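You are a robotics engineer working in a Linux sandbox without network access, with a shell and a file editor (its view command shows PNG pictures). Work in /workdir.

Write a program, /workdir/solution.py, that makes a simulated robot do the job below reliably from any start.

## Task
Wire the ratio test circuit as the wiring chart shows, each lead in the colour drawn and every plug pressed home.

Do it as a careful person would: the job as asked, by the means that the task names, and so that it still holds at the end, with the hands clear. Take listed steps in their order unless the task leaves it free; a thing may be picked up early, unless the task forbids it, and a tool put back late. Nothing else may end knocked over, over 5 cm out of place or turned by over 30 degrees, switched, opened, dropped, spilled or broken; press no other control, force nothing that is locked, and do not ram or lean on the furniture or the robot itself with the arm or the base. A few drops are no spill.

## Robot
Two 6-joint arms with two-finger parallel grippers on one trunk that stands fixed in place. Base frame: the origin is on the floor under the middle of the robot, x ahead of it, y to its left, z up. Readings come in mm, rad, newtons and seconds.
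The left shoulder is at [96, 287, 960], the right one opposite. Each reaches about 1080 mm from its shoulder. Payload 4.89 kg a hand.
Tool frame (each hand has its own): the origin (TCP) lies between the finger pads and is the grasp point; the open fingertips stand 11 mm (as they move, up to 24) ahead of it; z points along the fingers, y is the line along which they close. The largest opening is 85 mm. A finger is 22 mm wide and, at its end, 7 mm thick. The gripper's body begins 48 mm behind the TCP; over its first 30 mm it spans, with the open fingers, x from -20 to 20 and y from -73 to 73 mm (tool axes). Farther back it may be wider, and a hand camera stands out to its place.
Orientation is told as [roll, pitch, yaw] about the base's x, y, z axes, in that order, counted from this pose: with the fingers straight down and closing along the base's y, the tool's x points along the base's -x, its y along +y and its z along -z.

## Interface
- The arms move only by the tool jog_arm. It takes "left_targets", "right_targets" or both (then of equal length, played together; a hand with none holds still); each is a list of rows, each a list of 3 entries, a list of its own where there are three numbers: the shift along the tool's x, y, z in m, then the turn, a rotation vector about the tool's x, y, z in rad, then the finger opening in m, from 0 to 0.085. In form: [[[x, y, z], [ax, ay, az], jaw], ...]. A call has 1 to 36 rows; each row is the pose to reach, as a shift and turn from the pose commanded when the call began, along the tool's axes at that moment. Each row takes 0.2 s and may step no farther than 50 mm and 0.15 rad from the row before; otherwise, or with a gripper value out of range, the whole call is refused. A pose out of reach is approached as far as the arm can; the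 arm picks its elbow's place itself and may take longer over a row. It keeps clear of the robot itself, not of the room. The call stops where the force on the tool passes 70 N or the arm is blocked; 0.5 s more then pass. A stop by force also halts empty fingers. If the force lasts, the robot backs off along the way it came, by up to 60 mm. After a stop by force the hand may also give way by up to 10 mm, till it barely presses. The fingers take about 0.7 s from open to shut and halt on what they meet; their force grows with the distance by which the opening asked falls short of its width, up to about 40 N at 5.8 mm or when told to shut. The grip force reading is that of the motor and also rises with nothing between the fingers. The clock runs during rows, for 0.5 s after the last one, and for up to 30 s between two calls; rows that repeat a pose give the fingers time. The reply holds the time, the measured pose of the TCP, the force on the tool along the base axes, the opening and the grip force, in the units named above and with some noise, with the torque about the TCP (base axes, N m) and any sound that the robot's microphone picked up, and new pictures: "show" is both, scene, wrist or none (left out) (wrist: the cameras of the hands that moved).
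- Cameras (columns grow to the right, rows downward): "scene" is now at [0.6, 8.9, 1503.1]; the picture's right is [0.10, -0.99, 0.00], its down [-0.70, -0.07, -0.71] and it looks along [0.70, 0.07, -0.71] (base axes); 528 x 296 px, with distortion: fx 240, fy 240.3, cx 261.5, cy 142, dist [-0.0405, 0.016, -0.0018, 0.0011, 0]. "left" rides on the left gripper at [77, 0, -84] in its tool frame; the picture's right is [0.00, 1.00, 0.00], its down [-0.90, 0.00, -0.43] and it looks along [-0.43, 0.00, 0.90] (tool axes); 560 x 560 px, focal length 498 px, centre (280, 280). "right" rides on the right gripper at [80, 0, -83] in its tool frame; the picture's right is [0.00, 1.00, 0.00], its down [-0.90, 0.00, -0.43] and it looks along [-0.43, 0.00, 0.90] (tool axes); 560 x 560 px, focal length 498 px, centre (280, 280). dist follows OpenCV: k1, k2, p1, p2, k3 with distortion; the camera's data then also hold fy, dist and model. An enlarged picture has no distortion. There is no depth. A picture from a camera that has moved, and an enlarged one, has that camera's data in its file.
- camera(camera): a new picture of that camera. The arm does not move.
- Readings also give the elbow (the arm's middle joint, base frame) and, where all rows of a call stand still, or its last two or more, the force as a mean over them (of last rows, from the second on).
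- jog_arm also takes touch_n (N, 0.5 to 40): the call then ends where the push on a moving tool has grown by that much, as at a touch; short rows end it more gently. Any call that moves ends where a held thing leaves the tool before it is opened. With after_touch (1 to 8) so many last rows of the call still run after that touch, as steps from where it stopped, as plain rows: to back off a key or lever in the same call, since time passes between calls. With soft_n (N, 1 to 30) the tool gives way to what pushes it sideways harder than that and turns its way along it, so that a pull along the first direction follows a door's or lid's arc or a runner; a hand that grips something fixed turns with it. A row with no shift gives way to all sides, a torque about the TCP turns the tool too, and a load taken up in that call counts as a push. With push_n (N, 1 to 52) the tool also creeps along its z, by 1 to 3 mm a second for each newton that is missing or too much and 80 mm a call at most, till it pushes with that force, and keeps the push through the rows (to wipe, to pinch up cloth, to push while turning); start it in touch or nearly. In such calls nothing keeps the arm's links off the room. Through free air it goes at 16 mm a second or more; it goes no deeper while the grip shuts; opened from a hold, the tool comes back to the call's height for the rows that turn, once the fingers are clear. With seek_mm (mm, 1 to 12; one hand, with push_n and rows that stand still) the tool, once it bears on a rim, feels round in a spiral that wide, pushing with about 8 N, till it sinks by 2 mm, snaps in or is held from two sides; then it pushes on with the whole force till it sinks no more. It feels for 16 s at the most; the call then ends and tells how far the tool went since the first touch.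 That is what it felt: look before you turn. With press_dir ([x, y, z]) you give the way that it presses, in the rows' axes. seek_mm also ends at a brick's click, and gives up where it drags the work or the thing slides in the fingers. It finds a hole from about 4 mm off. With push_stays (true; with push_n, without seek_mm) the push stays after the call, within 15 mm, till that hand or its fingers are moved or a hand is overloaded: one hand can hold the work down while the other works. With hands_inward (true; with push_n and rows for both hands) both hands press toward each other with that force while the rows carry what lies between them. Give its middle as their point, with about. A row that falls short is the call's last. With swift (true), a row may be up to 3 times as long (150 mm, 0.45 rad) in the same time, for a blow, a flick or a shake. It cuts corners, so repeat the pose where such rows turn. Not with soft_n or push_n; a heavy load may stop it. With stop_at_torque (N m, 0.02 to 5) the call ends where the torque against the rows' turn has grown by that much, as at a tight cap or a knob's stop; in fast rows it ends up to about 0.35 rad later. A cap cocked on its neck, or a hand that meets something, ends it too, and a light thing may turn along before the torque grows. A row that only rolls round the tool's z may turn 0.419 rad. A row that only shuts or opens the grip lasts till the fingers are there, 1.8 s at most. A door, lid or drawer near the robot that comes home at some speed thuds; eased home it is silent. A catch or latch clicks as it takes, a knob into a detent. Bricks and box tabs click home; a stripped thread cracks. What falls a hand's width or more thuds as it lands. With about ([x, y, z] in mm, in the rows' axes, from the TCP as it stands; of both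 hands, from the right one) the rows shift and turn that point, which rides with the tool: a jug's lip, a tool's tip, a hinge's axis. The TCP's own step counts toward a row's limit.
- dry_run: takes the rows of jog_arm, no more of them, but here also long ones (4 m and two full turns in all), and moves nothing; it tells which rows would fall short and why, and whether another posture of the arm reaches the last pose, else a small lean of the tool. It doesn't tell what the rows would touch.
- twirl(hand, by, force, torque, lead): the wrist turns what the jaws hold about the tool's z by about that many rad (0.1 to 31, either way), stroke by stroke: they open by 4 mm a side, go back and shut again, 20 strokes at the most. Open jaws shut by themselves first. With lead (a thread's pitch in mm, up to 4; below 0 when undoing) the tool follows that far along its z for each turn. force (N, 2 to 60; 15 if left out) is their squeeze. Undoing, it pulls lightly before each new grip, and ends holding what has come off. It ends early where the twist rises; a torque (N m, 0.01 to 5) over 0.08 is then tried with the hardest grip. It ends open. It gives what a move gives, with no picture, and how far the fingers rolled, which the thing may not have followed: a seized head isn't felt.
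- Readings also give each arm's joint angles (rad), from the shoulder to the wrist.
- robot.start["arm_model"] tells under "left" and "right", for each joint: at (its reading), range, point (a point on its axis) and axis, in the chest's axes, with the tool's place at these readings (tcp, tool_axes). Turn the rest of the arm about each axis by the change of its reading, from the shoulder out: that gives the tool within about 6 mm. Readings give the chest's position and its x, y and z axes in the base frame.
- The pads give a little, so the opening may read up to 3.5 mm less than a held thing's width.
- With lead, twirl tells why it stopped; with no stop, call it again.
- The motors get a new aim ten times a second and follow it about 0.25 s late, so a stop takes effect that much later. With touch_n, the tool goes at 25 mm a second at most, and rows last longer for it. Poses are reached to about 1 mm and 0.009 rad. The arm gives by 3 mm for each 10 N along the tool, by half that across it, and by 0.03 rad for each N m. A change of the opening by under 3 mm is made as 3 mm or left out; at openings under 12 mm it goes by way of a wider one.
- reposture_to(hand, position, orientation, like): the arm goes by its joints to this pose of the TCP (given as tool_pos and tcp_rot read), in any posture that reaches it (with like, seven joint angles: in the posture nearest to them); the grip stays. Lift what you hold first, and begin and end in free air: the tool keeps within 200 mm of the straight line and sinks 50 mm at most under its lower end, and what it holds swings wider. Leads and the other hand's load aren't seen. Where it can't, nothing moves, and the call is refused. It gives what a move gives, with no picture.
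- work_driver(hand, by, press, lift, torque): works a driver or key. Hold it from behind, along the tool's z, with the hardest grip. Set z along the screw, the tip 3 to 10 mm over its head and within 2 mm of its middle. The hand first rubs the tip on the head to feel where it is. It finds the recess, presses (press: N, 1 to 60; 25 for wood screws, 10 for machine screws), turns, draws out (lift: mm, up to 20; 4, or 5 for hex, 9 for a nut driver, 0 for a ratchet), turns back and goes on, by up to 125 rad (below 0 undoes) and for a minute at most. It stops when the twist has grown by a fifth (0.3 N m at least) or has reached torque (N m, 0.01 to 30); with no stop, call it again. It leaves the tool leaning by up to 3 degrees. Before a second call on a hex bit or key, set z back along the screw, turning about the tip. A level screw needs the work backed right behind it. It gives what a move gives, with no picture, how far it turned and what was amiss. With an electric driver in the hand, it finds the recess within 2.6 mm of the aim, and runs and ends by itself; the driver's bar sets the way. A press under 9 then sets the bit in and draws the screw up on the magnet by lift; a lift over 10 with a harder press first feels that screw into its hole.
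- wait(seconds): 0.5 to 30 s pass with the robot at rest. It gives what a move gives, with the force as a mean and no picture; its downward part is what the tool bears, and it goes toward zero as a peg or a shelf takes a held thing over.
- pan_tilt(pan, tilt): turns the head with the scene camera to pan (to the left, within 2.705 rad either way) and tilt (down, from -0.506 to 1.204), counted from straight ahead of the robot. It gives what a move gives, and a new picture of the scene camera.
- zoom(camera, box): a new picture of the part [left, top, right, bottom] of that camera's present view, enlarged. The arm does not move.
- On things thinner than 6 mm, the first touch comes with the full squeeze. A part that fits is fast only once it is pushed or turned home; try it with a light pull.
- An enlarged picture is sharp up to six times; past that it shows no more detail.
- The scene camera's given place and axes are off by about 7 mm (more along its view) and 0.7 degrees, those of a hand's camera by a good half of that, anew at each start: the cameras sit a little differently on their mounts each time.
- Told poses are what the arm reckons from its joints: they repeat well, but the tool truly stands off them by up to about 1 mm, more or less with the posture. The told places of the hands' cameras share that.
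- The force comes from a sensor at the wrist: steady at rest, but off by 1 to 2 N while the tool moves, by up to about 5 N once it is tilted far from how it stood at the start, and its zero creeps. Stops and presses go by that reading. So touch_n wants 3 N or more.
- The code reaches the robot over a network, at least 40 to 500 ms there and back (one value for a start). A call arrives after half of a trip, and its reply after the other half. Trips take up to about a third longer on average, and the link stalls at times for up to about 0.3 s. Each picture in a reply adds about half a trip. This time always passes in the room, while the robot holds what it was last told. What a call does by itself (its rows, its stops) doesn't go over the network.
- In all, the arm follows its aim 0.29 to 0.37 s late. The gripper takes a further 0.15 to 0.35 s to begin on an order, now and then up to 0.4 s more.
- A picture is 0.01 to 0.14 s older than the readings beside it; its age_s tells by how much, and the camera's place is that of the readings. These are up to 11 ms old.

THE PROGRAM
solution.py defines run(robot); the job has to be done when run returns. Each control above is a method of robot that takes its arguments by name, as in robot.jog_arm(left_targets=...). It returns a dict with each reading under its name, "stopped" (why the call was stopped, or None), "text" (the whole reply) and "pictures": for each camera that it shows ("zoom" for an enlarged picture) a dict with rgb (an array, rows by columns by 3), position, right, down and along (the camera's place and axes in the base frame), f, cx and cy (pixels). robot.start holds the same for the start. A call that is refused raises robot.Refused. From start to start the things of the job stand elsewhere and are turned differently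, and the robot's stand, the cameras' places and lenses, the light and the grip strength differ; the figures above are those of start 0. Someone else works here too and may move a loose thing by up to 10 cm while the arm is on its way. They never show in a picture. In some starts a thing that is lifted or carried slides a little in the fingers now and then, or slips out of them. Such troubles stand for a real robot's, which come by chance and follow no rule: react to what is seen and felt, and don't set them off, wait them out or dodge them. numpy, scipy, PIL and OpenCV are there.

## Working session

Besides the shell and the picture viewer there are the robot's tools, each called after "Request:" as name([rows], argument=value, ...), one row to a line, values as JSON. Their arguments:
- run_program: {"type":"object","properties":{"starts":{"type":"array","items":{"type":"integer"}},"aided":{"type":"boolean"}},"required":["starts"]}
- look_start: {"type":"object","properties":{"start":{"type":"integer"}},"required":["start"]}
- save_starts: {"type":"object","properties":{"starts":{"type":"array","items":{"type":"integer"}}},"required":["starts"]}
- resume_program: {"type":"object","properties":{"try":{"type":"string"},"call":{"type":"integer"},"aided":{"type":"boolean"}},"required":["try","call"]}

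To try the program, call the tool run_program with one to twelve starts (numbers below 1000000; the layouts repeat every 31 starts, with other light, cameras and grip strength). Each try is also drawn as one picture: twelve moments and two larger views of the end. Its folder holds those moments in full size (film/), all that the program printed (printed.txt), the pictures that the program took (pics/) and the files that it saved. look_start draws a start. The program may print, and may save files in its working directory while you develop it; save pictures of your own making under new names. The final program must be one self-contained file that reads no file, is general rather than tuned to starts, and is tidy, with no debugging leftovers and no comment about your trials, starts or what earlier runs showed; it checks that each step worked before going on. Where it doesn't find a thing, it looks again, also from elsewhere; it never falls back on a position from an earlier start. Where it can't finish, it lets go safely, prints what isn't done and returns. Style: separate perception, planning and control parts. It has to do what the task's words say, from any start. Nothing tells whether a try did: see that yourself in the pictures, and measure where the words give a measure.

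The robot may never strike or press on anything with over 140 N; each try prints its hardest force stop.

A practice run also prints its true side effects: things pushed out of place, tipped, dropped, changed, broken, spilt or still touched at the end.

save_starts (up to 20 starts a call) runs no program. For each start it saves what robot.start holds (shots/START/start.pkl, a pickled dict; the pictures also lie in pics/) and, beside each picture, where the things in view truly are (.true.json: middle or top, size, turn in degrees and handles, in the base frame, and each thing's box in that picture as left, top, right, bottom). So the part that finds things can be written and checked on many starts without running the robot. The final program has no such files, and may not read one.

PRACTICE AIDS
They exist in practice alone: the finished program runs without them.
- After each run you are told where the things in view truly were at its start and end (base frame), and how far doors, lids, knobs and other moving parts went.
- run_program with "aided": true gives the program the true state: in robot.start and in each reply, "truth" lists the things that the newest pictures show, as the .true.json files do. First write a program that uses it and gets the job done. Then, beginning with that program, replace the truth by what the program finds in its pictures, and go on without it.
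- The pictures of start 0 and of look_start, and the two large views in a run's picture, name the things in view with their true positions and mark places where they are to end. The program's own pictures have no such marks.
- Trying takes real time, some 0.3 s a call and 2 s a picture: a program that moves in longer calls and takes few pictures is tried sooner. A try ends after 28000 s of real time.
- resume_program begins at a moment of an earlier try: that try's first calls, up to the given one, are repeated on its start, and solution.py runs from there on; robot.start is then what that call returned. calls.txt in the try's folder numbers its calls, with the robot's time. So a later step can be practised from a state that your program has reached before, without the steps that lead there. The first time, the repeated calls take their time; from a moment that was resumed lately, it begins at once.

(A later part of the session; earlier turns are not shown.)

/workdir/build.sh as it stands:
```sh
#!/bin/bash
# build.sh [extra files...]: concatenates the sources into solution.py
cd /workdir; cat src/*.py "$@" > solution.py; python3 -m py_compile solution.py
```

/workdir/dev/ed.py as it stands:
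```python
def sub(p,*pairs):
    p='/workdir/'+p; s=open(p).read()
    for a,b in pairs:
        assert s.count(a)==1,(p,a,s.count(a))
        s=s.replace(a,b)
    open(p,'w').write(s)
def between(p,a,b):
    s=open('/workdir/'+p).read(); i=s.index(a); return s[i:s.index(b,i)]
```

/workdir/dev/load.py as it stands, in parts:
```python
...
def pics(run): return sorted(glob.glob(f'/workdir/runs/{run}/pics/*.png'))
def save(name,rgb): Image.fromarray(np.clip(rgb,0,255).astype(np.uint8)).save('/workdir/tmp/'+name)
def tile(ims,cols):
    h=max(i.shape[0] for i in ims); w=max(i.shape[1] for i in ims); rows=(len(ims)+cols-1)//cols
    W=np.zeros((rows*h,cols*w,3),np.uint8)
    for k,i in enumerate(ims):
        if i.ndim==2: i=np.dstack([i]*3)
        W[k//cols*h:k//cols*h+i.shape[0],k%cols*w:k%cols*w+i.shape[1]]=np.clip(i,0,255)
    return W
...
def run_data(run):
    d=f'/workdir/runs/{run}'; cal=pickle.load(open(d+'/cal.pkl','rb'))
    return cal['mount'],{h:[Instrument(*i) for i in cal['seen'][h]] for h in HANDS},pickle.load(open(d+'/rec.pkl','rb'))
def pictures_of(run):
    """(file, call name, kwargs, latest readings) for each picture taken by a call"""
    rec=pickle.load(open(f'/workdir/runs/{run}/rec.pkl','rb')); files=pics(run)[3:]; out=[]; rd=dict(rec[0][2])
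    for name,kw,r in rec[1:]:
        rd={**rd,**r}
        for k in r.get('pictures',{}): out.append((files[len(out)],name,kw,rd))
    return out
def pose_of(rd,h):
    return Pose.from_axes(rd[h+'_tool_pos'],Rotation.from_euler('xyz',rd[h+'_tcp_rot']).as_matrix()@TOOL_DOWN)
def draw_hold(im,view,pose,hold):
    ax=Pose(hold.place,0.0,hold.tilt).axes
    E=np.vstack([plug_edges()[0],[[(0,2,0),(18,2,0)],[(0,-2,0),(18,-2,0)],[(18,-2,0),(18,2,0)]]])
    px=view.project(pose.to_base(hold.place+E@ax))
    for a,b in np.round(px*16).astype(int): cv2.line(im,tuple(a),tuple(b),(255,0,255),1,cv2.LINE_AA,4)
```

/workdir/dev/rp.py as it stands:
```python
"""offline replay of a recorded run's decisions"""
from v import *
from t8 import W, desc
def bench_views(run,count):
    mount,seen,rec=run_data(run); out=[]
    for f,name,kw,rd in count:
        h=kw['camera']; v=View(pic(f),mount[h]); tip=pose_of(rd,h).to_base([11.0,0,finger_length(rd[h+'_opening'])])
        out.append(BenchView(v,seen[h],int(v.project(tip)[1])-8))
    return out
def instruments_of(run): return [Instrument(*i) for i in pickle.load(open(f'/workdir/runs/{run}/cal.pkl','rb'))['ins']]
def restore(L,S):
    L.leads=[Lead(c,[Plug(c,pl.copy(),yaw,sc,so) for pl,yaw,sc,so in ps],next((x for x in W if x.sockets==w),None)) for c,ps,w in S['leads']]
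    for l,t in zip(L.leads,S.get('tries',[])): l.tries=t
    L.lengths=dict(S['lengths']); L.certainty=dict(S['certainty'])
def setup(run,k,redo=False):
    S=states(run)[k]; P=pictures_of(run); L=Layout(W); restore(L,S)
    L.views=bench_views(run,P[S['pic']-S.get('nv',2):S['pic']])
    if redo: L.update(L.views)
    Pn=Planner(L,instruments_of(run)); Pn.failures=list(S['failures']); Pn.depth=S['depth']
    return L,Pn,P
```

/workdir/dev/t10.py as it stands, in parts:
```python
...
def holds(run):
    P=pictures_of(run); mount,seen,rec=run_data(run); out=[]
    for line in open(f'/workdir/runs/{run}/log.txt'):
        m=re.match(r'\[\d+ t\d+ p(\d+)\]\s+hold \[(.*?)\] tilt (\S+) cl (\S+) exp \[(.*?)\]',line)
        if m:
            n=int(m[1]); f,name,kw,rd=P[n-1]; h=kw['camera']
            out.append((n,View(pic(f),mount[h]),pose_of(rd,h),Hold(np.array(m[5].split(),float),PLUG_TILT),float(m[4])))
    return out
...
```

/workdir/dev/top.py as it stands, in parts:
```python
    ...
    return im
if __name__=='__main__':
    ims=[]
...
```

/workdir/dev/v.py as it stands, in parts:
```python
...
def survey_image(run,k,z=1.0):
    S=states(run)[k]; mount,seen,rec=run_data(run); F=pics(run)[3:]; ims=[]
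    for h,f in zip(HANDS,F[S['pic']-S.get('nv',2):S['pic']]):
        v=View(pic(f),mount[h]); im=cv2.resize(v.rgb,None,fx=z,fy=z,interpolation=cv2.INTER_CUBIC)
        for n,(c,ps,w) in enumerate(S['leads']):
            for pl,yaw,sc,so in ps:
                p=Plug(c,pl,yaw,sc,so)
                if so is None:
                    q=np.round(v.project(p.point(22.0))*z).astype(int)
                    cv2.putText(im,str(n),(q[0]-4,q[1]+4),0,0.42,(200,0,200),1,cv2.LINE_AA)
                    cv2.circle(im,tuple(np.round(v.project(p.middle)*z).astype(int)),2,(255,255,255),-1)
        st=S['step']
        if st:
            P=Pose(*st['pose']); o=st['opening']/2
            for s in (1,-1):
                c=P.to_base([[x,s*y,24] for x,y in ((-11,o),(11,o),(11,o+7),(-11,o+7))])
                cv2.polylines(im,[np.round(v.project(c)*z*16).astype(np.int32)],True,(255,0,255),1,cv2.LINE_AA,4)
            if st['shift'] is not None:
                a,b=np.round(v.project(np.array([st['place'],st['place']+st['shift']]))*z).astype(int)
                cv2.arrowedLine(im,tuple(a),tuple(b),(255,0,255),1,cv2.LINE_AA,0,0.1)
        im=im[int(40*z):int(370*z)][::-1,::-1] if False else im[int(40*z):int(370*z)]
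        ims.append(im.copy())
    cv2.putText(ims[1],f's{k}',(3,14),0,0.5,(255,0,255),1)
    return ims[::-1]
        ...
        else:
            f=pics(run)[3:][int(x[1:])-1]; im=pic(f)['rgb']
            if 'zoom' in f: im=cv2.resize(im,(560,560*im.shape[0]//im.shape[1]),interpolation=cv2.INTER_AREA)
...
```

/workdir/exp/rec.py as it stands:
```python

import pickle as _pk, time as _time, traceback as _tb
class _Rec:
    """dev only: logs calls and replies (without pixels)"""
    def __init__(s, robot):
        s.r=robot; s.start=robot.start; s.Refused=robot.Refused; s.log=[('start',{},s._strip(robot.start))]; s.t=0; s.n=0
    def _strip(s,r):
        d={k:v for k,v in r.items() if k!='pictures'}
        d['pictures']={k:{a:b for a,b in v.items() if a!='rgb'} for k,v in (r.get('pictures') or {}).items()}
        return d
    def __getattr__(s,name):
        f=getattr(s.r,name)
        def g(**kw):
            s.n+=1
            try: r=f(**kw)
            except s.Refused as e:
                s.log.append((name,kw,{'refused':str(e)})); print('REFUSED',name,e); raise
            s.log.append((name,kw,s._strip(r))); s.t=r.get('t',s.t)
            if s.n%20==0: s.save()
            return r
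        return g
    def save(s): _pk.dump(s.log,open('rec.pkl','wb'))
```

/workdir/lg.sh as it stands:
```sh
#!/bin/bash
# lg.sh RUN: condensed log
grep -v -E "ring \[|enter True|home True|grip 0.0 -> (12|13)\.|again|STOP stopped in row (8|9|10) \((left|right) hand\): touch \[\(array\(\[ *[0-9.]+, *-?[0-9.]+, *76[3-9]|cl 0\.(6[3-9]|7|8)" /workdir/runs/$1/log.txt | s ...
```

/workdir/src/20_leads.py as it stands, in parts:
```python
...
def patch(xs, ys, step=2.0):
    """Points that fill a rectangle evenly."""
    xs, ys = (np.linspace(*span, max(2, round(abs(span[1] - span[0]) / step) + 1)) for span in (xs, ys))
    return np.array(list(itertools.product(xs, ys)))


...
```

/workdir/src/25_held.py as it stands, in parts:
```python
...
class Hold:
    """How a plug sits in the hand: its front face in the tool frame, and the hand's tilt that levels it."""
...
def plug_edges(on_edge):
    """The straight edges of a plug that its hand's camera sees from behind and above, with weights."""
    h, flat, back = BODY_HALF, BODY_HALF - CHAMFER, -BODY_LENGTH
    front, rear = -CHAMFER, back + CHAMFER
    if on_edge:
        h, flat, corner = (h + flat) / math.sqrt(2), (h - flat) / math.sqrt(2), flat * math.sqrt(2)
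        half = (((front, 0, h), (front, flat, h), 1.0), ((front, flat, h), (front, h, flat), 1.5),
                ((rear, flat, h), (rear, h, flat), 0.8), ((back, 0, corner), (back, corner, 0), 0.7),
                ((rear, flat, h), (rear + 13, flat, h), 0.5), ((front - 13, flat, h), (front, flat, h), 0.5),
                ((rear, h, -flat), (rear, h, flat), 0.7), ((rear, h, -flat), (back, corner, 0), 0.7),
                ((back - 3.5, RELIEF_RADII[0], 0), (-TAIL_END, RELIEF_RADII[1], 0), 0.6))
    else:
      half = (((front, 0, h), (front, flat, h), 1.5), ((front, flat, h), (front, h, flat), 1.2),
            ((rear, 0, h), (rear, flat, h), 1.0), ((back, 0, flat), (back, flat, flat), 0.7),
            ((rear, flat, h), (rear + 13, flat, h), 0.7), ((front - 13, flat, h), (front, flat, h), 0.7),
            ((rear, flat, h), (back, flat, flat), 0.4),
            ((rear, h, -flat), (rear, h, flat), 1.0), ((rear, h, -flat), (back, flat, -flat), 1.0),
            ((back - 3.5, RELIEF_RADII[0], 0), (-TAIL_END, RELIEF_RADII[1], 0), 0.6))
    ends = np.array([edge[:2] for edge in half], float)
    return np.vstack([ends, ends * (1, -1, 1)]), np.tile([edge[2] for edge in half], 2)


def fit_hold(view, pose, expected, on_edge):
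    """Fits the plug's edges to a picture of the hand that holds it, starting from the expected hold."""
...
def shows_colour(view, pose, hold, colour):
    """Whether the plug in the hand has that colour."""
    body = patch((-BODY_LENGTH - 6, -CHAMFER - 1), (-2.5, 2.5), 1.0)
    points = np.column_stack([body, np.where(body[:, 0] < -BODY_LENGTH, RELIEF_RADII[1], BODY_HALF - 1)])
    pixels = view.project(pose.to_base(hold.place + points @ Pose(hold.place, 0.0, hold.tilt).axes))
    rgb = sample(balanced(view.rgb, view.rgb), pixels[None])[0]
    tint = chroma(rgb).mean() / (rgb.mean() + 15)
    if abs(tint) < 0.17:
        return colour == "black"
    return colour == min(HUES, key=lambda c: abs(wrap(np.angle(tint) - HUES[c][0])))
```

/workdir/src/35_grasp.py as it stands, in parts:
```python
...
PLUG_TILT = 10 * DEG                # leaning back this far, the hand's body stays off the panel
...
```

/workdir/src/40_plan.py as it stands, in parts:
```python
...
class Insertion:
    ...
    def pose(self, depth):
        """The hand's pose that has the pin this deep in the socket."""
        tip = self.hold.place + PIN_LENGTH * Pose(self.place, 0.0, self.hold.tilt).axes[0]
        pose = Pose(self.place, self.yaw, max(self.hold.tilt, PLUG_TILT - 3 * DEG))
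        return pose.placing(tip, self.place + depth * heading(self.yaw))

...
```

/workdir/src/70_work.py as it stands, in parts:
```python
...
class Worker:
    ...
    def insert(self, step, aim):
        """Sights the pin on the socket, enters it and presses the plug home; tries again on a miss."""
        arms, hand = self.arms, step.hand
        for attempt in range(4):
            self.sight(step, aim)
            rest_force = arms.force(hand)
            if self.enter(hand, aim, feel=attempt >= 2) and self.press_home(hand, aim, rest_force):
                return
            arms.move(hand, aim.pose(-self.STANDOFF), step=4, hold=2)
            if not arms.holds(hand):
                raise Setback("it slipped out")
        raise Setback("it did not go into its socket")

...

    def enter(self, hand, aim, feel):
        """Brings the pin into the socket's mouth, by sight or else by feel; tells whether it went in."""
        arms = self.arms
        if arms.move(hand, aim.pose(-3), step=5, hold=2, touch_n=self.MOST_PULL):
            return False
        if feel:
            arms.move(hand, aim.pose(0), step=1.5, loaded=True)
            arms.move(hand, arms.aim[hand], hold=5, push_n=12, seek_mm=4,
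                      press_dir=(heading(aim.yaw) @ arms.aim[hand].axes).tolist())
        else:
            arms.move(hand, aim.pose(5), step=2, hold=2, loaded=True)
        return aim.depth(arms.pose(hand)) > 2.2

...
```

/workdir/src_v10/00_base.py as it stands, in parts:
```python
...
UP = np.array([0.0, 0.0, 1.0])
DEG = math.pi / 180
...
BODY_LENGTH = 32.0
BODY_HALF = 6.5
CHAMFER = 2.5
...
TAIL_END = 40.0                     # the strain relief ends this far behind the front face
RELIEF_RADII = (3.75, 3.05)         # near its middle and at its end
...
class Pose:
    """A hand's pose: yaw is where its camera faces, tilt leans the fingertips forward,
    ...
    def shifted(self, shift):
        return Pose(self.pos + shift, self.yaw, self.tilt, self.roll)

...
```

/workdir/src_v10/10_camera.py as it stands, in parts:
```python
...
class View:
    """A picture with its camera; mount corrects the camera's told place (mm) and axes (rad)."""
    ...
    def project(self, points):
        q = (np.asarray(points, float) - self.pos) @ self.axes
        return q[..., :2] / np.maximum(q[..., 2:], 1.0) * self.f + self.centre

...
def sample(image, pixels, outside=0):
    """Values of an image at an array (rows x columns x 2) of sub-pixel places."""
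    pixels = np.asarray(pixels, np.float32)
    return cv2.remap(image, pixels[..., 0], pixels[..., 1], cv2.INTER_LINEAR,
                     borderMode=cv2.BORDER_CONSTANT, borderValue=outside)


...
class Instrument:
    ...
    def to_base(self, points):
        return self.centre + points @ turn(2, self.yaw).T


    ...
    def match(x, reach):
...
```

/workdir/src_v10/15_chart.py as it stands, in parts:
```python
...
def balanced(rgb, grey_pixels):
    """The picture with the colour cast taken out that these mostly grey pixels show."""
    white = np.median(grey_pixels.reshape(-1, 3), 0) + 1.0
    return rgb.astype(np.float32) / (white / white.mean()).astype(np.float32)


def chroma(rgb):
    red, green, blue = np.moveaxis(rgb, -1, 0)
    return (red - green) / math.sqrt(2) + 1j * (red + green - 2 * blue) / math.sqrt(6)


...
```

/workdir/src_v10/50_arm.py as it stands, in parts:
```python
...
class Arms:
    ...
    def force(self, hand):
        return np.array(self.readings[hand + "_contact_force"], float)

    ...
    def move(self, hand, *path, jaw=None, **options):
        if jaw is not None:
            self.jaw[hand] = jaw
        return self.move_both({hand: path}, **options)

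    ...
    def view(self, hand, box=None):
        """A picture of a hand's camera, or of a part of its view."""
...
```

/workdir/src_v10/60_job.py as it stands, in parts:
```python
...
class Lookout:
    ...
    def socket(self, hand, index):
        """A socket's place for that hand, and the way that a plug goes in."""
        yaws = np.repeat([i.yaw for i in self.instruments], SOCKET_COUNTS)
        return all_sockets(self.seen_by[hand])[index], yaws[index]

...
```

```bash
cd /workdir/dev && python3 - <<'E'
from ed import *
sub('dev/load.py',("files=pics(run)[3:]; out=[]","files=taken(run); out=[]"),
("def save(name","def taken(run): return [f for f in pics(run) if not os.path.basename(f).startswith('000_')]\ndef save(name"),
("def draw_hold(im,view,pose,hold):","def draw_hold(im,view,pose,hold,oe=False):"),("plug_edges()[0]","plug_edges(oe)[0]"))
sub('dev/v.py',("F=pics(run)[3:]","F=taken(run)"),("f=pics(run)[3:][int","f=taken(run)[int"))
E
ls ../runs/010_start1/pics | head -8; grep -n -A14 "^def balanced" ../src/*.py; grep -n -A6 "^def chroma" ../src/*.py; grep -n -A3 "^HUES" ../src/*.py
```

```text
000_left.json
000_left.png
000_right.json
000_right.png
000_scene.json
000_scene.png
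002_left.json
002_left.png
../src/15_chart.py:10:def balanced(rgb, grey_pixels):
../src/15_chart.py-11-    """The picture with the colour cast taken out that these mostly grey pixels show."""
../src/15_chart.py-12-    white = np.median(grey_pixels.reshape(-1, 3), 0) + 1.0
../src/15_chart.py-13-    return rgb.astype(np.float32) / (white / white.mean()).astype(np.float32)
../src/15_chart.py-14-
../src/15_chart.py-15-
../src/15_chart.py-16-def chroma(rgb):
../src/15_chart.py-17-    red, green, blue = np.moveaxis(rgb, -1, 0)
../src/15_chart.py-18-    return (red - green) / math.sqrt(2) + 1j * (red + green - 2 * blue) / math.sqrt(6)
../src/15_chart.py-19-
../src/15_chart.py-20-
../src/15_chart.py-21-def colour_shares(rgb, widest):
../src/15_chart.py-22-    """How much of each pixel every colour covers, for things up to so many pixels wide
../src/15_chart.py-23-    that lie on a grey ground in a balanced picture."""
../src/15_chart.py-24-    level, tint = rgb.mean(2), chroma(rgb)
../src/15_chart.py:16:def chroma(rgb):
../src/15_chart.py-17-    red, green, blue = np.moveaxis(rgb, -1, 0)
../src/15_chart.py-18-    return (red - green) / math.sqrt(2) + 1j * (red + green - 2 * blue) / math.sqrt(6)
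../src/15_chart.py-19-
../src/15_chart.py-20-
../src/15_chart.py-21-def colour_shares(rgb, widest):
../src/15_chart.py-22-    """How much of each pixel every colour covers, for things up to so many pixels wide
../src/15_chart.py:6:HUES = {"red": (30 * DEG, 0.75), "yellow": (80 * DEG, 0.8), "green": (163 * DEG, 0.4), "blue": (250 * DEG, 0.6)}
../src/15_chart.py-7-COLOURS = (*HUES, "black")
../src/15_chart.py-8-
../src/15_chart.py-9-
```

```bash
cd /workdir/dev && cat > t19.py <<'E'
"""tints of held plugs"""
from rp import *
import re
rows={}; ims=[]
for run in sys.argv[1:]:
    P=pictures_of(run); mount,seen,rec=run_data(run); colour=None
    for line in open(f'/workdir/runs/{run}/log.txt'):
        m=re.search(r'STEP \d+ (\w+)@',line)
        if m: colour=m[1]
        m=re.match(r'\[\d+ t\d+ p(\d+)\]\s+hold \[(.*?)\] tilt (\S+) cl (\S+) exp',line)
        if m and float(m[4])>0.52:
            n=int(m[1]); f,name,kw,rd=P[n-1]; h=kw['camera']; view=View(pic(f),mount[h]); pose=pose_of(rd,h); hold=Hold(np.array(m[2].split(),float),float(m[3])*DEG)
            body = patch((-BODY_LENGTH - 6, -CHAMFER - 1), (-2.5, 2.5), 1.0)
            points = np.column_stack([body, np.where(body[:, 0] < -BODY_LENGTH, RELIEF_RADII[1], BODY_HALF - 1)])
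            pixels = view.project(pose.to_base(hold.place + points @ Pose(hold.place, 0.0, hold.tilt).axes))
            rgb = sample(balanced(view.rgb, view.rgb), pixels[None])[0]; raw=sample(view.rgb.astype(np.float32),pixels[None])[0]
            t=chroma(rgb).mean()/(rgb.mean()+15); t2=chroma(raw).mean()/(raw.mean()+15)
            rows.setdefault(colour,[]).append((abs(t),np.angle(t)/DEG%360,abs(t2),np.angle(t2)/DEG%360,rgb.mean()/np.median(view.rgb)))
            if not shows_colour(view,pose,hold,colour):
                print(run,n,colour,np.array(rows[colour][-1]),np.median(view.rgb.reshape(-1,3),0),raw.mean(0))
                ims.append(cv2.resize(view.rgb,(400,400),interpolation=cv2.INTER_AREA))
for c,r in rows.items(): r=np.array(r); print(c,len(r),r.min(0),np.median(r,0),r.max(0))
if ims: save('v.png',tile(ims[::3][:4],4))
E
python3 t19.py 009_start{0,3} 010_start{1,2,4,5,6,7} 011_start1
```

```text
010_start6 79 green [  0.24 218.11   0.34 157.23   0.81] [48. 58. 33.] [27.48 49.99 30.55]
011_start1 12 black [  0.2  263.74   0.04 228.41   0.29] [66. 66. 45.] [14.25 15.29 15.79]
011_start1 16 black [  0.19 262.04   0.04 231.19   0.29] [67. 66. 47.] [14.99 16.03 16.63]
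011_start1 24 black [  0.18 262.47   0.04 225.52   0.29] [64. 64. 45.] [13.91 15.03 15.46]
011_start1 28 black [  0.19 262.1    0.04 234.16   0.28] [66. 65. 46.] [13.96 14.99 15.7 ]
011_start1 32 black [  0.18 261.77   0.04 227.6    0.28] [60. 59. 41.] [12.37 13.32 13.74]
011_start1 36 black [  0.18 264.02   0.04 237.08   0.28] [65. 65. 46.] [13.99 14.91 15.67]
011_start1 40 black [  0.19 263.5    0.04 230.78   0.28] [66. 66. 46.] [14.15 15.17 15.75]
011_start1 44 black [  0.18 261.61   0.04 231.29   0.27] [60. 59. 41.] [11.97 12.96 13.53]
011_start1 48 black [  0.18 266.55   0.03  76.41   0.27] [80. 76. 49.] [16.05 15.78 14.94]
red 34 [ 0.34  8.67  0.62 30.78  0.62] [ 0.51 31.16  0.8  31.98  0.86] [ 0.71 34.75  0.89 34.23  1.25]
blue 33 [  0.21 243.74   0.53 250.67   0.71] [  0.41 253.88   0.55 251.42   0.97] [  0.49 266.81   0.63 253.46   1.35]
yellow 32 [ 0.41 71.49  0.63 71.94  0.8 ] [ 0.53 76.76  0.69 76.01  1.01] [ 0.66 80.36  0.73 78.91  1.35]
green 18 [  0.2  161.32   0.34 152.21   0.54] [  0.25 176.5    0.39 157.58   0.8 ] [  0.31 218.11   0.45 164.93   1.05]
black 26 [ 0.01 25.06  0.01 39.41  0.18] [  0.14 262.15   0.03 222.94   0.29] [  0.2  270.06   0.06 359.26   0.39]
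```

View /workdir/tmp/v.png

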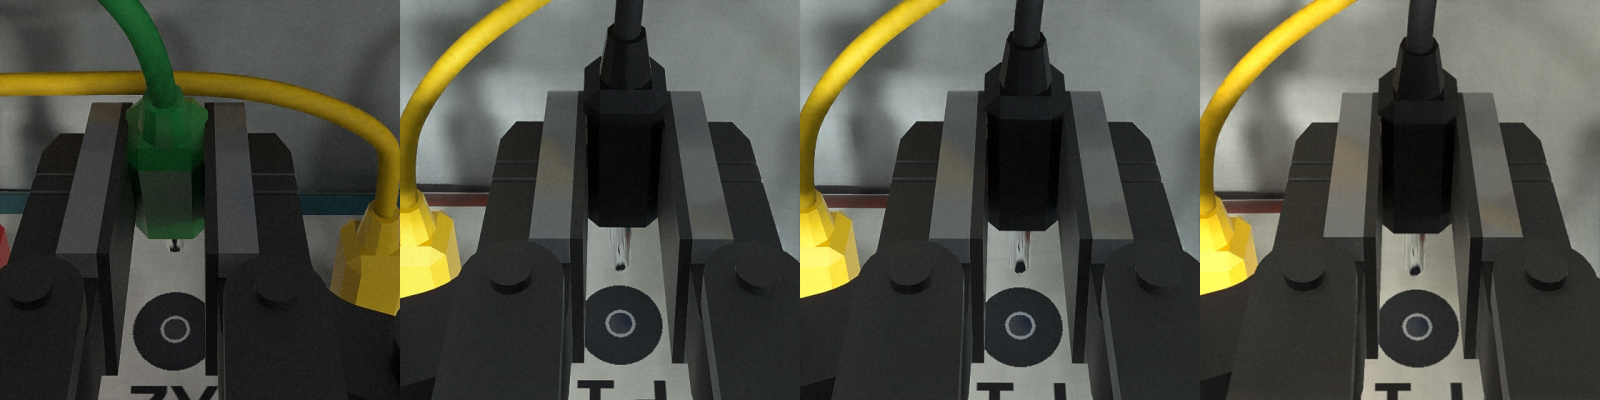

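```bash
cd /workdir/dev && python3 - <<'E'
from ed import *
sub('src/25_held.py',("rgb = sample(balanced(view.rgb, view.rgb), pixels[None])[0]","rgb = sample(view.rgb.astype(np.float32), pixels[None])[0]"),("abs(tint) < 0.17","abs(tint) < 0.19"),
(between('src/25_held.py',"    h, flat, back = BODY_HALF","    ends = np.array"),
'''    h, flat, back = BODY_HALF, BODY_HALF - CHAMFER, -BODY_LENGTH
    front, rear = -CHAMFER, back + CHAMFER
    if on_edge:
        h, flat, corner = np.array([h + flat, h - flat, 2 * flat]) / math.sqrt(2)
        half = [((rear, flat, h), (rear, h, flat), 0.8), ((back, 0, corner), (back, corner, 0), 0.7),
                ((rear, h, -flat), (back, corner, 0), 0.7)]
    else:
        half = [((rear, 0, h), (rear, flat, h), 1.0), ((back, 0, flat), (back, flat, flat), 0.7),
                ((rear, flat, h), (back, flat, flat), 0.4), ((rear, h, -flat), (back, flat, -flat), 1.0)]
    half += [((front, 0, h), (front, flat, h), 1.5), ((front, flat, h), (front, h, flat), 1.2),
             ((rear, flat, h), (rear + 13, flat, h), 0.7), ((front - 13, flat, h), (front, flat, h), 0.7),
             ((rear, h, -flat), (rear, h, flat), 1.0),
             ((back - 3.5, RELIEF_RADII[0], 0), (-TAIL_END, RELIEF_RADII[1], 0), 0.6)]
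'''))
E
cat > t10.py <<'E'
from rp import *
import re
def holds(run):
    P=pictures_of(run); mount,seen,rec=run_data(run); out=[]
    for line in open(f'/workdir/runs/{run}/log.txt'):
        m=re.match(r'\[\d+ t\d+ p(\d+)\]\s+hold \[(.*?)\] tilt (\S+) cl (\S+) exp \[(.*?)\]',line)
        if m:
            n=int(m[1]); f,name,kw,rd=P[n-1]; h=kw['camera']
            out.append((n,View(pic(f),mount[h]),pose_of(rd,h),Hold(np.array(m[5].split(),float),PLUG_TILT),float(m[4]),rd[h+'_opening']>16.8))
    return out
if __name__=='__main__':
    ims=[]
    for run in sys.argv[2:]:
        for n,v,pose,exp,cl,oe in holds(run):
            if cl<float(sys.argv[1]) or oe:
                H=fit_hold(v,pose,exp,oe); im=v.rgb.copy(); draw_hold(im,v,pose,H,oe); print(run,n,H.place,round(H.tilt/DEG,1),round(H.clarity,2),oe)
                h,w=im.shape[:2]; im=im[int(.1*h):int(.9*h),int(.3*w):int(.7*w)].copy(); cv2.putText(im,f'{run[9:]} p{n} {H.clarity:.2f}',(3,14),0,0.5,(255,0,255),1); ims.append(im)
    save('v.png',tile(ims,6))
E
python3 t10.py 0.635 011_start1
```

```text
011_start1 4 [-17.98  -0.75  21.24] 9.3 0.61 True
011_start1 20 [-16.96  -0.3   22.25] -9.0 0.63 False
011_start1 60 [-18.57  -0.41  23.99] 13.8 0.63 False
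011_start1 64 [-19.28  -0.44  22.62] 8.5 0.62 False
```

View /workdir/tmp/v.png

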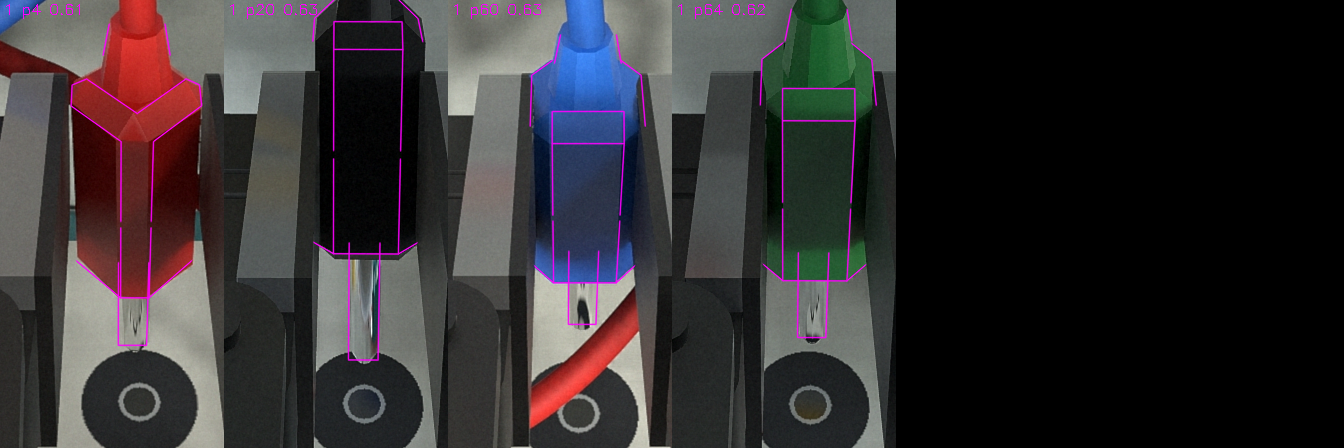

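```bash
cd /workdir && python3 - <<'E'
import sys; sys.path.insert(0,'dev')
from ed import *
sub('src/70_work.py',
("""            rest_force = arms.force(hand)
""","""            rest_force = arms.force(hand)
            if attempt % 2:
                self.comb(hand, aim)
"""),
("""    def enter(self, hand, aim, feel):""","""    def comb(self, hand, aim):
        \"\"\"Brings the pin down close along the panel, which takes a cord away that hangs before the socket.\"\"\"
        self.arms.move(hand, aim.pose(-self.STANDOFF).shifted(UP * 20), aim.pose(-3).shifted(UP * 20),
                       aim.pose(-3).shifted(UP * -6), step=5, touch_n=self.MOST_PULL)

    def enter(self, hand, aim, feel):"""))
E
./build.sh exp/rec.py exp/wrap.py
```

```text
(no output)
```

Request:
run_program(starts=[8,9,10,11,32,33])

```text
start 8: the program ran to its end; ended at 908 s after 338 calls; force stops 1, the hardest at 70 N; side effects: none; picture: runs/012_start8/film.png
truly, at the start (base frame, mm): red patch lead middle [766.0, 474.0, 743.0]; red test plug middle [844.0, 382.0, 746.0], turned -150.0 degrees; red test plug middle [806.0, 360.0, 746.0], turned -150.0 degrees; black patch lead middle [681.0, 404.0, 746.0]; black test plug middle [653.0, 238.0, 746.0], turned 162.0 degrees; black test plug middle [611.0, 252.0, 746.0], turned 162.0 degrees; red patch lead middle [733.0, -180.0, 743.0]; red test plug middle [702.0, -63.0, 746.0], turned 4.0 degrees; red test plug middle [746.0, -60.0, 746.0], turned 4.0 degrees; blue patch lead middle [825.0, 213.0, 743.0]; blue test plug middle [813.0, 92.0, 746.0], turned 164.0 degrees; blue test plug middle [771.0, 104.0, 746.0], turned 164.0 degrees; blue patch lead middle [683.0, 481.0, 743.0]; blue test plug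 middle [747.0, 378.0, 746.0], turned -159.0 degrees; blue test plug middle [706.0, 362.0, 746.0], turned -159.0 degrees; yellow patch lead middle [829.0, -124.0, 743.0]
truly, at the end (base frame, mm): red patch lead middle [781.0, 414.0, 766.0]; red test plug middle [857.0, 310.0, 780.0], turned -90.0 degrees; red test plug middle [858.0, 520.0, 780.0], turned -90.0 degrees; black patch lead middle [729.0, 231.0, 757.0]; black test plug middle [857.0, 400.0, 780.0], turned -90.0 degrees; black test plug middle [858.0, 20.0, 780.0], turned -90.0 degrees; red patch lead middle [754.0, 5.0, 761.0]; red test plug middle [858.0, 110.0, 780.0], turned -90.0 degrees; blue patch lead middle [784.0, 343.0, 771.0]; blue test plug middle [858.0, 440.0, 780.0], turned -90.0 degrees; blue test plug middle [858.0, 230.0, 780.0], turned -91.0 degrees; blue patch lead middle [770.0, 379.0, 762.0]; blue test plug middle [858.0, 270.0, 780.0], turned -90.0 degrees; blue test plug middle [858.0, 480.0, 780.0], turned -90.0 degrees; yellow patch lead middle [756.0, -126.0, 761.0]; yellow patch lead middle [765.0, 76.0, 767.0]
16 steps 0 remarks; []

start 9: the program ran to its end; ended at 1004 s after 367 calls; force stops 0; side effects: none; picture: runs/012_start9/film.png
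truly, at the start (base frame, mm): red patch lead middle [803.0, 309.0, 744.0]; red test plug middle [838.0, 193.0, 746.0], turned -173.0 degrees; red test plug middle [795.0, 188.0, 746.0], turned -174.0 degrees; black patch lead middle [606.0, 340.0, 743.0]; black test plug middle [641.0, 172.0, 746.0], turned -175.0 degrees; black test plug middle [597.0, 169.0, 746.0], turned -175.0 degrees; red patch lead middle [671.0, -302.0, 743.0]; red test plug middle [702.0, -184.0, 746.0], turned -25.0 degrees; red test plug middle [741.0, -203.0, 746.0], turned -25.0 degrees; blue patch lead middle [800.0, 62.0, 743.0]; blue test plug middle [809.0, -59.0, 746.0], turned 174.0 degrees; blue test plug middle [766.0, -54.0, 746.0], turned 174.0 degrees; blue patch lead middle [786.0, 415.0, 743.0]; blue test plug middle [753.0, 300.0, 747.0], turned 152.0 degrees; blue test plug middle [711.0, 319.0, 746.0], turned 152.0 degrees; yellow patch lead middle [816.0, -259.0, 743.0]
truly, at the end (base frame, mm): red patch lead middle [793.0, 319.0, 764.0]; red test plug middle [858.0, 210.0, 780.0], turned -90.0 degrees; red test plug middle [858.0, 420.0, 780.0], turned -89.0 degrees; black patch lead middle [750.0, 110.0, 759.0]; black test plug middle [858.0, 300.0, 780.0], turned -90.0 degrees; red patch lead middle [753.0, -95.0, 764.0]; red test plug middle [858.0, 10.0, 780.0], turned -90.0 degrees; blue patch lead middle [791.0, 242.0, 768.0]; blue test plug middle [858.0, 340.0, 780.0], turned -90.0 degrees; blue test plug middle [857.0, 130.0, 780.0], turned -90.0 degrees; blue patch lead middle [774.0, 297.0, 765.0]; blue test plug middle [858.0, 170.0, 780.0], turned -90.0 degrees; blue test plug middle [858.0, 380.0, 780.0], turned -90.0 degrees; yellow patch lead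 middle [749.0, -207.0, 769.0]; yellow test plug middle [858.0, -290.0, 780.0], turned -91.0 degrees; yellow patch lead middle [755.0, -14.0, 760.0]
18 steps 2 remarks; ['red plug: it is caught on something', 'green plug: the fingers did not get down beside it']

start 10: the program ran to its end; ended at 965 s after 348 calls; force stops 0; side effects: none; picture: runs/012_start10/film.png
truly, at the start (base frame, mm): red patch lead middle [811.0, 466.0, 743.0]; red test plug middle [821.0, 345.0, 746.0], turned 174.0 degrees; red test plug middle [777.0, 349.0, 746.0], turned 174.0 degrees; black patch lead middle [621.0, 320.0, 743.0]; black test plug middle [654.0, 152.0, 746.0], turned -176.0 degrees; black test plug middle [610.0, 149.0, 746.0], turned -176.0 degrees; red patch lead middle [781.0, -257.0, 743.0]; red test plug middle [755.0, -138.0, 746.0], turned 2.0 degrees; red test plug middle [799.0, -137.0, 746.0], turned 2.0 degrees; blue patch lead middle [831.0, 149.0, 743.0]; blue test plug middle [822.0, 27.0, 746.0], turned 160.0 degrees; blue test plug middle [780.0, 42.0, 746.0], turned 160.0 degrees; blue patch lead middle [716.0, 487.0, 743.0]; blue test plug middle [741.0, 368.0, 746.0], turned -179.0 degrees; blue test plug middle [697.0, 367.0, 746.0], turned -179.0 degrees; yellow patch lead middle [816.0, -166.0, 744.0]
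truly, at the end (base frame, mm): red patch lead middle [773.0, 415.0, 762.0]; red test plug middle [858.0, 310.0, 780.0], turned -90.0 degrees; red test plug middle [858.0, 520.0, 780.0], turned -90.0 degrees; black patch lead middle [752.0, 211.0, 756.0]; black test plug middle [857.0, 400.0, 780.0], turned -90.0 degrees; red patch lead middle [774.0, -22.0, 770.0]; red test plug middle [858.0, 110.0, 780.0], turned -89.0 degrees; blue patch lead middle [788.0, 341.0, 769.0]; blue test plug middle [858.0, 440.0, 780.0], turned -90.0 degrees; blue test plug middle [857.0, 230.0, 780.0], turned -91.0 degrees; blue patch lead middle [815.0, 400.0, 762.0]; blue test plug middle [858.0, 270.0, 780.0], turned -90.0 degrees; blue test plug middle [858.0, 480.0, 780.0], turned -90.0 degrees; yellow patch lead middle [760.0, -115.0, 774.0]; yellow patch lead middle [784.0, 63.0, 766.0]; yellow test plug middle [858.0, 190.0, 780.0], turned -90.0 degrees
17 steps 0 remarks; []

start 11: the program ran to its end; ended at 1050 s after 424 calls; force stops 0; side effects: none; picture: runs/012_start11/film.png
truly, at the start (base frame, mm): red patch lead middle [747.0, 372.0, 744.0]; red test plug middle [834.0, 287.0, 747.0], turned -146.0 degrees; red test plug middle [798.0, 261.0, 747.0], turned -145.0 degrees; black patch lead middle [649.0, 209.0, 743.0]; black test plug middle [667.0, 36.0, 746.0], turned 170.0 degrees; black test plug middle [623.0, 44.0, 746.0], turned 170.0 degrees; red patch lead middle [736.0, -280.0, 743.0]; red test plug middle [691.0, -167.0, 746.0], turned 11.0 degrees; red test plug middle [734.0, -159.0, 746.0], turned 11.0 degrees; blue patch lead middle [810.0, 48.0, 743.0]; blue test plug middle [826.0, -73.0, 746.0], turned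 173.0 degrees; blue test plug middle [782.0, -68.0, 746.0], turned 173.0 degrees; blue patch lead middle [766.0, 333.0, 755.0]; blue test plug middle [751.0, 212.0, 746.0], turned 115.0 degrees; blue test plug middle [681.0, 248.0, 746.0], turned -109.0 degrees; yellow patch lead middle [835.0, -268.0, 743.0]
truly, at the end (base frame, mm): red patch lead middle [771.0, 316.0, 762.0]; red test plug middle [858.0, 210.0, 780.0], turned -90.0 degrees; red test plug middle [857.0, 420.0, 780.0], turned -90.0 degrees; black patch lead middle [748.0, 64.0, 762.0]; black test plug middle [858.0, 300.0, 780.0], turned -90.0 degrees; red patch lead middle [754.0, -96.0, 761.0]; red test plug middle [858.0, 10.0, 780.0], turned -90.0 degrees; blue patch lead middle [788.0, 237.0, 769.0]; blue test plug middle [857.0, 340.0, 780.0], turned -90.0 degrees; blue test plug middle [858.0, 130.0, 780.0], turned -90.0 degrees; blue patch lead middle [757.0, 280.0, 769.0]; blue test plug middle [858.0, 170.0, 780.0], turned 141.0 degrees; blue test plug middle [858.0, 380.0, 780.0], turned -90.0 degrees; yellow patch lead middle [756.0, -230.0, 761.0]; yellow test plug middle [858.0, -290.0, 780.0], turned -90.0 degrees; yellow patch lead middle [765.0, -35.0, 764.0]
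29 steps 12 remarks; ['yellow plug: there is no room for the fingers', 'yellow plug: there is no room for the fingers']

start 32: the program ran to its end; ended at 851 s after 343 calls; force stops 0; side effects: none; picture: runs/012_start32/film.png
truly, at the start (base frame, mm): red patch lead middle [791.0, 381.0, 744.0]; red test plug middle [815.0, 257.0, 746.0], turned -179.0 degrees; red test plug middle [782.0, 269.0, 747.0], turned -168.0 degrees; black patch lead middle [584.0, 218.0, 741.0]; black test plug middle [659.0, 65.0, 746.0], turned -161.0 degrees; black test plug middle [617.0, 51.0, 746.0], turned -161.0 degrees; red patch lead middle [748.0, -272.0, 743.0]; red test plug middle [703.0, -158.0, 746.0], turned 12.0 degrees; red test plug middle [747.0, -151.0, 746.0], turned 10.0 degrees; blue patch lead middle [812.0, 54.0, 743.0]; blue test plug middle [842.0, -64.0, 746.0], turned -176.0 degrees; blue test plug middle [798.0, -66.0, 746.0], turned -176.0 degrees; blue patch lead middle [747.0, 359.0, 744.0]; blue test plug middle [733.0, 239.0, 746.0], turned 165.0 degrees; blue test plug middle [702.0, 247.0, 746.0], turned 167.0 degrees; yellow patch lead middle [815.0, -281.0, 743.0]
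truly, at the end (base frame, mm): red patch lead middle [780.0, 311.0, 765.0]; red test plug middle [858.0, 210.0, 780.0], turned -90.0 degrees; red test plug middle [857.0, 420.0, 780.0], turned -89.0 degrees; black patch lead middle [749.0, 111.0, 760.0]; black test plug middle [858.0, 300.0, 780.0], turned -90.0 degrees; red patch lead middle [753.0, -96.0, 761.0]; red test plug middle [857.0, 10.0, 780.0], turned -90.0 degrees; blue patch lead middle [787.0, 240.0, 769.0]; blue test plug middle [858.0, 340.0, 780.0], turned -90.0 degrees; blue test plug middle [858.0, 130.0, 780.0], turned -90.0 degrees; blue patch lead middle [775.0, 279.0, 765.0]; blue test plug middle [858.0, 170.0, 780.0], turned -90.0 degrees; blue test plug middle [858.0, 380.0, 780.0], turned -90.0 degrees; yellow patch lead middle [756.0, -227.0, 762.0]; yellow test plug middle [858.0, -290.0, 780.0], turned -90.0 degrees; yellow patch lead middle [754.0, -17.0, 760.0]
16 steps 0 remarks; []

start 33: the program ran to its end; ended at 997 s after 376 calls; force stops 0; side effects: none; picture: runs/012_start33/film.png
truly, at the start (base frame, mm): red patch lead middle [821.0, 266.0, 743.0]; red test plug middle [837.0, 146.0, 746.0], turned 177.0 degrees; red test plug middle [793.0, 148.0, 746.0], turned 177.0 degrees; black patch lead middle [657.0, 174.0, 744.0]; black test plug middle [655.0, 5.0, 746.0], turned 175.0 degrees; black test plug middle [612.0, 7.0, 746.0], turned 175.0 degrees; red patch lead middle [742.0, -423.0, 744.0]; red test plug middle [704.0, -308.0, 746.0], turned 7.0 degrees; red test plug middle [748.0, -302.0, 746.0], turned 8.0 degrees; blue patch lead middle [796.0, 27.0, 743.0]; blue test plug middle [832.0, -89.0, 746.0], turned -174.0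 degrees; blue test plug middle [788.0, -94.0, 746.0], turned -174.0 degrees; blue patch lead middle [723.0, 251.0, 744.0]; blue test plug middle [758.0, 133.0, 746.0], turned -171.0 degrees; blue test plug middle [720.0, 135.0, 746.0], turned -173.0 degrees; yellow patch lead middle [764.0, -343.0, 743.0]
truly, at the end (base frame, mm): red patch lead middle [772.0, 215.0, 763.0]; red test plug middle [858.0, 110.0, 780.0], turned -90.0 degrees; red test plug middle [858.0, 320.0, 780.0], turned -90.0 degrees; black patch lead middle [765.0, 44.0, 765.0]; black test plug middle [858.0, 200.0, 780.0], turned -90.0 degrees; red patch lead middle [755.0, -195.0, 759.0]; red test plug middle [858.0, -90.0, 780.0], turned -90.0 degrees; red test plug middle [858.0, -300.0, 780.0], turned -90.0 degrees; blue patch lead middle [785.0, 139.0, 768.0]; blue test plug middle [857.0, 240.0, 780.0], turned -90.0 degrees; blue test plug middle [857.0, 30.0, 780.0], turned -91.0 degrees; blue patch lead middle [774.0, 173.0, 772.0]; blue test plug middle [858.0, 70.0, 780.0], turned -90.0 degrees; blue test plug middle [858.0, 280.0, 780.0], turned -89.0 degrees; yellow patch lead middle [756.0, -326.0, 762.0]; yellow test plug middle [858.0, -390.0, 780.0], turned -90.0 degrees
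19 steps 3 remarks; ["green plug: it can't be made out between the fingers", 'green plug: it is laid down again']
```

```bash
cd /workdir; cat > tr.sh <<'E'
#!/bin/bash
# tr.sh RUN...: only the troubles of runs
for r in "$@"; do echo == $r; /workdir/lg.sh $r | grep -v -E " IN |sock [0-9]+ cost [0-9.]+ \[body c[0-3]\.|END|hold .* cl 0\.(5[7-9]|6)" | sed -E 's/ [0-9.]+s try/ try/; s/ n [0-9]+ 16 \{\}//' | cut -c1-140; done
E
chmod +x tr.sh; ./tr.sh 012_start{8,9,10,11,32,33}; cd dev; python3 top.py 2 012_start8 0 -1 012_start9 0 -1 012_start10 0 -1 012_start11 0 -1 012_start32 0 -1 012_start33 0 -1
```

```text
== 012_start8
[124 p38] STEP 5 blue@[754. 385.] left sock 5 cost 11.4 [body c4.2 x-18 o24 t10 y-86 z30] try 0
[130 p39] STOP row 1 (left hand): the force on the tool passed its limit at 70 N (the readings are from after the stop) [(([752.6, 392.1, 77
== 012_start9
[86 p30] STEP 3 red@[816. 242.] left sock 4 cost 4.5 [body c4.5 x-18 o22 t10 r12 y-65 z29] try 0
[92 p31] grip 0.0 -> 14.1
[95 p32] hold [-20.7 0.4 30. ] tilt 9.2 cl 0.55 exp [-17.6 -0. 26.8]
[221 p58] STEP 10 blue@[695. 348.] left sock 5 cost 5.2 [body c4.5 x-18 o22 t10 r-12 y-160 z29] try 0
[280 p70] STEP 13 red@[ 776. -196.] right shift [-87. 50.] tw 0 cost 13.5 [end c3.0 x13 o22 t0 y-56 z24] try 0
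[288 p71] STOP row 8 (right hand): touch [(([ 705.6, -163.6, 830.7]), ([ 3.9, -2.1, -1.1]), 12.8)]
[289 p71] STOP row 2 (right hand): touch [(([ 703.6, -161.7, 830.3]), ([ 7.3, -2.6, -2.1]), 12.8)]
[290 p71] STOP row 2 (right hand): touch [(([ 703.3, -160.9, 830.7]), ([ 8.2, -2.6, -3.2]), 12.8)]
[290 p71] >> red plug: it is caught on something
[293 p71] STOP row 4 (right hand): touch [(([ 703.8, -161.1, 822.9]), ([ 5.7, -3.2, -1.7]), 19.5)]
[295 p71] STOP row 2 (right hand): touch [(([ 704.8, -163.1, 823.8]), ([ 5.9, -3.4, -1.9]), 46.1)]
[296 p71] STOP row 1 (right hand): touch [(([ 709.7, -165.8, 816.3]), ([11.8, -6. , -5. ]), 86.4)]
[324 p78] >> green plug: the fingers did not get down beside it
== 012_start10
[46 p22] STEP 1 yellow@[ 815. -103.] right shift [-39. 39.] tw 0 cost 14.2 [body c4.5 x-9 o18 t0 r-19 y82 z28] try 0
[52 p23] grip 0.0 -> 14.0
[269 p69] STEP 13 red@[ 800. -146.] left sock 9 cost 5.6 [body c4.5 x-18 o22 t10 r-12 y82 z30] try 0
[275 p70] grip 0.0 -> 14.0
[278 p71] hold [-16.8 2.1 27.9] tilt 9.4 cl 0.53 exp [-17.6 0. 26.8]
== 012_start11
[247 p68] STEP 11 yellow@[838. 175.] left shift [-126. -34.] tw 0 cost 20.3 [cord c2.5 x-157 arc120 o12 t4 y56 z25 sl60] try 0
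[249 p69] >> yellow plug: there is no room for the fingers
[252 p71] STEP 12 yellow@[839. 174.] left shift [-100. -58.] tw 0 cost 23.3 [cord c1.4 x-184 arc150 o16 t4 y51 z25 sl59] try 1
[254 p72] >> yellow plug: there is no room for the fingers
[257 p74] STEP 13 yellow@[839. 174.] left shift [-100. -58.] tw 0 cost 24.8 [cord c3.4 x-175 arc140 o12 t12 y50 z26 sl59] try 2
[259 p75] >> yellow plug: there is no room for the fingers
[262 p77] STEP 14 yellow@[838. 174.] left shift [-87. -50.] tw 0 cost 24.5 [cord c1.4 x-192 arc160 o16 t4 y54 z25 sl59] try 3
[264 p78] >> yellow plug: there is no room for the fingers
[267 p80] STEP 15 yellow@[839. 174.] left shift [-100. -58.] tw 0 cost 31.3 [cord c9.4 x-184 arc150 o16 t4 y51 z25 sl59] try 4
[269 p81] >> yellow plug: there is no room for the fingers
[272 p83] STEP 16 yellow@[838. 174.] left shift [-100. -58.] tw 0 cost 31.8 [cord c11.4 x-175 arc140 o12 t12 y51 z26 sl59] try 5
[274 p84] >> yellow plug: there is no room for the fingers
[277 p86] STEP 17 yellow@[838. 174.] left shift [-100. -58.] tw 0 cost 24.4 [cord c3.4 x-166 arc130 o12 t12 y53 z26 sl59] try 6
[279 p87] >> yellow plug: there is no room for the fingers
[282 p89] STEP 18 yellow@[839. 174.] left shift [-87. -50.] tw 0 cost 33.0 [cord c9.4 x-192 arc160 o16 t4 y51 z25 sl59] try 7
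[284 p90] >> yellow plug: there is no room for the fingers
[287 p92] STEP 19 yellow@[838. 173.] right shift [-81. -81.] tw 0 cost 34.3 [cord c1.5 x-201 arc170 o16 t4 y59 z25 sl58] try 8
[289 p93] >> yellow plug: there is no room for the fingers
[331 p103] STEP 22 yellow@[839. 173.] left shift [-100. -58.] tw 0 cost 33.2 [cord c12.6 x-184 arc150 o12 t22 y46 z26] try 9
[333 p104] >> yellow plug: there is no room for the fingers
[336 p106] STEP 23 yellow@[838. 174.] left shift [-100. -58.] tw 0 cost 38.7 [cord c19.2 x-184 arc150 o12 t22 y45 z26] try 10
[338 p107] >> yellow plug: there is no room for the fingers
[341 p109] STEP 24 yellow@[838. 173.] left shift [-87. -50.] tw 0 cost 39.4 [cord c16.6 x-192 arc160 o12 t22 y52 z26] try 11
[343 p110] >> yellow plug: there is no room for the fingers
[384 p120] STEP 27 yellow@[838. 174.] right shift [-43. -74.] tw 0 cost 48.2 [cord c1.5 x-244 arc220 o16 t4 y-51 z25 sl59] try 12
[391 p121] grip 0.0 -> 2.0
[393 p121] STOP row 4 (right hand): touch [(([ 740.5, -115.6, 830.5]), ([ 4.5, 4.1, -1.9]), 2.0)]
[395 p121] STOP row 6 (right hand): touch [(([ 738.8, -116.7, 776.1]), ([3.7, 4.2, 0.8]), 2.0)]
[396 p121] STOP row 3 (right hand): touch [(([ 738.6, -116.7, 774.1]), ([4.6, 4.5, 1.8]), 2.0)]
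[398 p121] STOP row 4 (right hand): touch [(([ 739.1, -116.5, 835.3]), ([ 4.5, 4.1, -2.1]), 8.8)]
[399 p121] STOP row 2 (right hand): touch [(([ 741.3, -113.7, 826.1]), ([ 7. , 5.5, -3.1]), 45.6)]
[403 p123] STEP 28 yellow@[804. 94.] left sock 7 cost 30.5 [body c7.8 x-24 o24 t10 y57 z30 sl15] try 13
== 012_start32
[112 p35] grip 0.0 -> 14.1
== 012_start33
[85 p30] STEP 3 blue@[670. 68.] left sock 1 cost 4.3 [body c4.3 x-21 o24 t10 y-86 z30] try 0 n 3 16 {'blu': 78}
[200 p54] STEP 9 yellow@[ 765. -287.] right sock 12 cost 13.1 [body c9.2 x-24 o27 t10 y97 z30 sl23] try 0
[205 p55] STOP row 6 (right hand): touch [(([ 764.6, -299.8, 775.1]), ([ 0.7, -1.5, 2.3]), 27.5)]
[205 p55] >> yellow plug: the fingers did not get down beside it
[209 p57] STEP 10 yellow@[ 764. -287.] right shift [-35. -20.] tw 0 cost 13.3 [cord c1.9 x-60 arc20 o16 t4 y78 z25 sl23] try 1
[216 p58] grip 0.0 -> 2.7
[329 p82] hold [-18.1 1.1 25.7] tilt 10.1 cl 0.53 exp [-17.7 0. 25.5]
[329 p82] >> green plug: it can't be made out between the fingers
```

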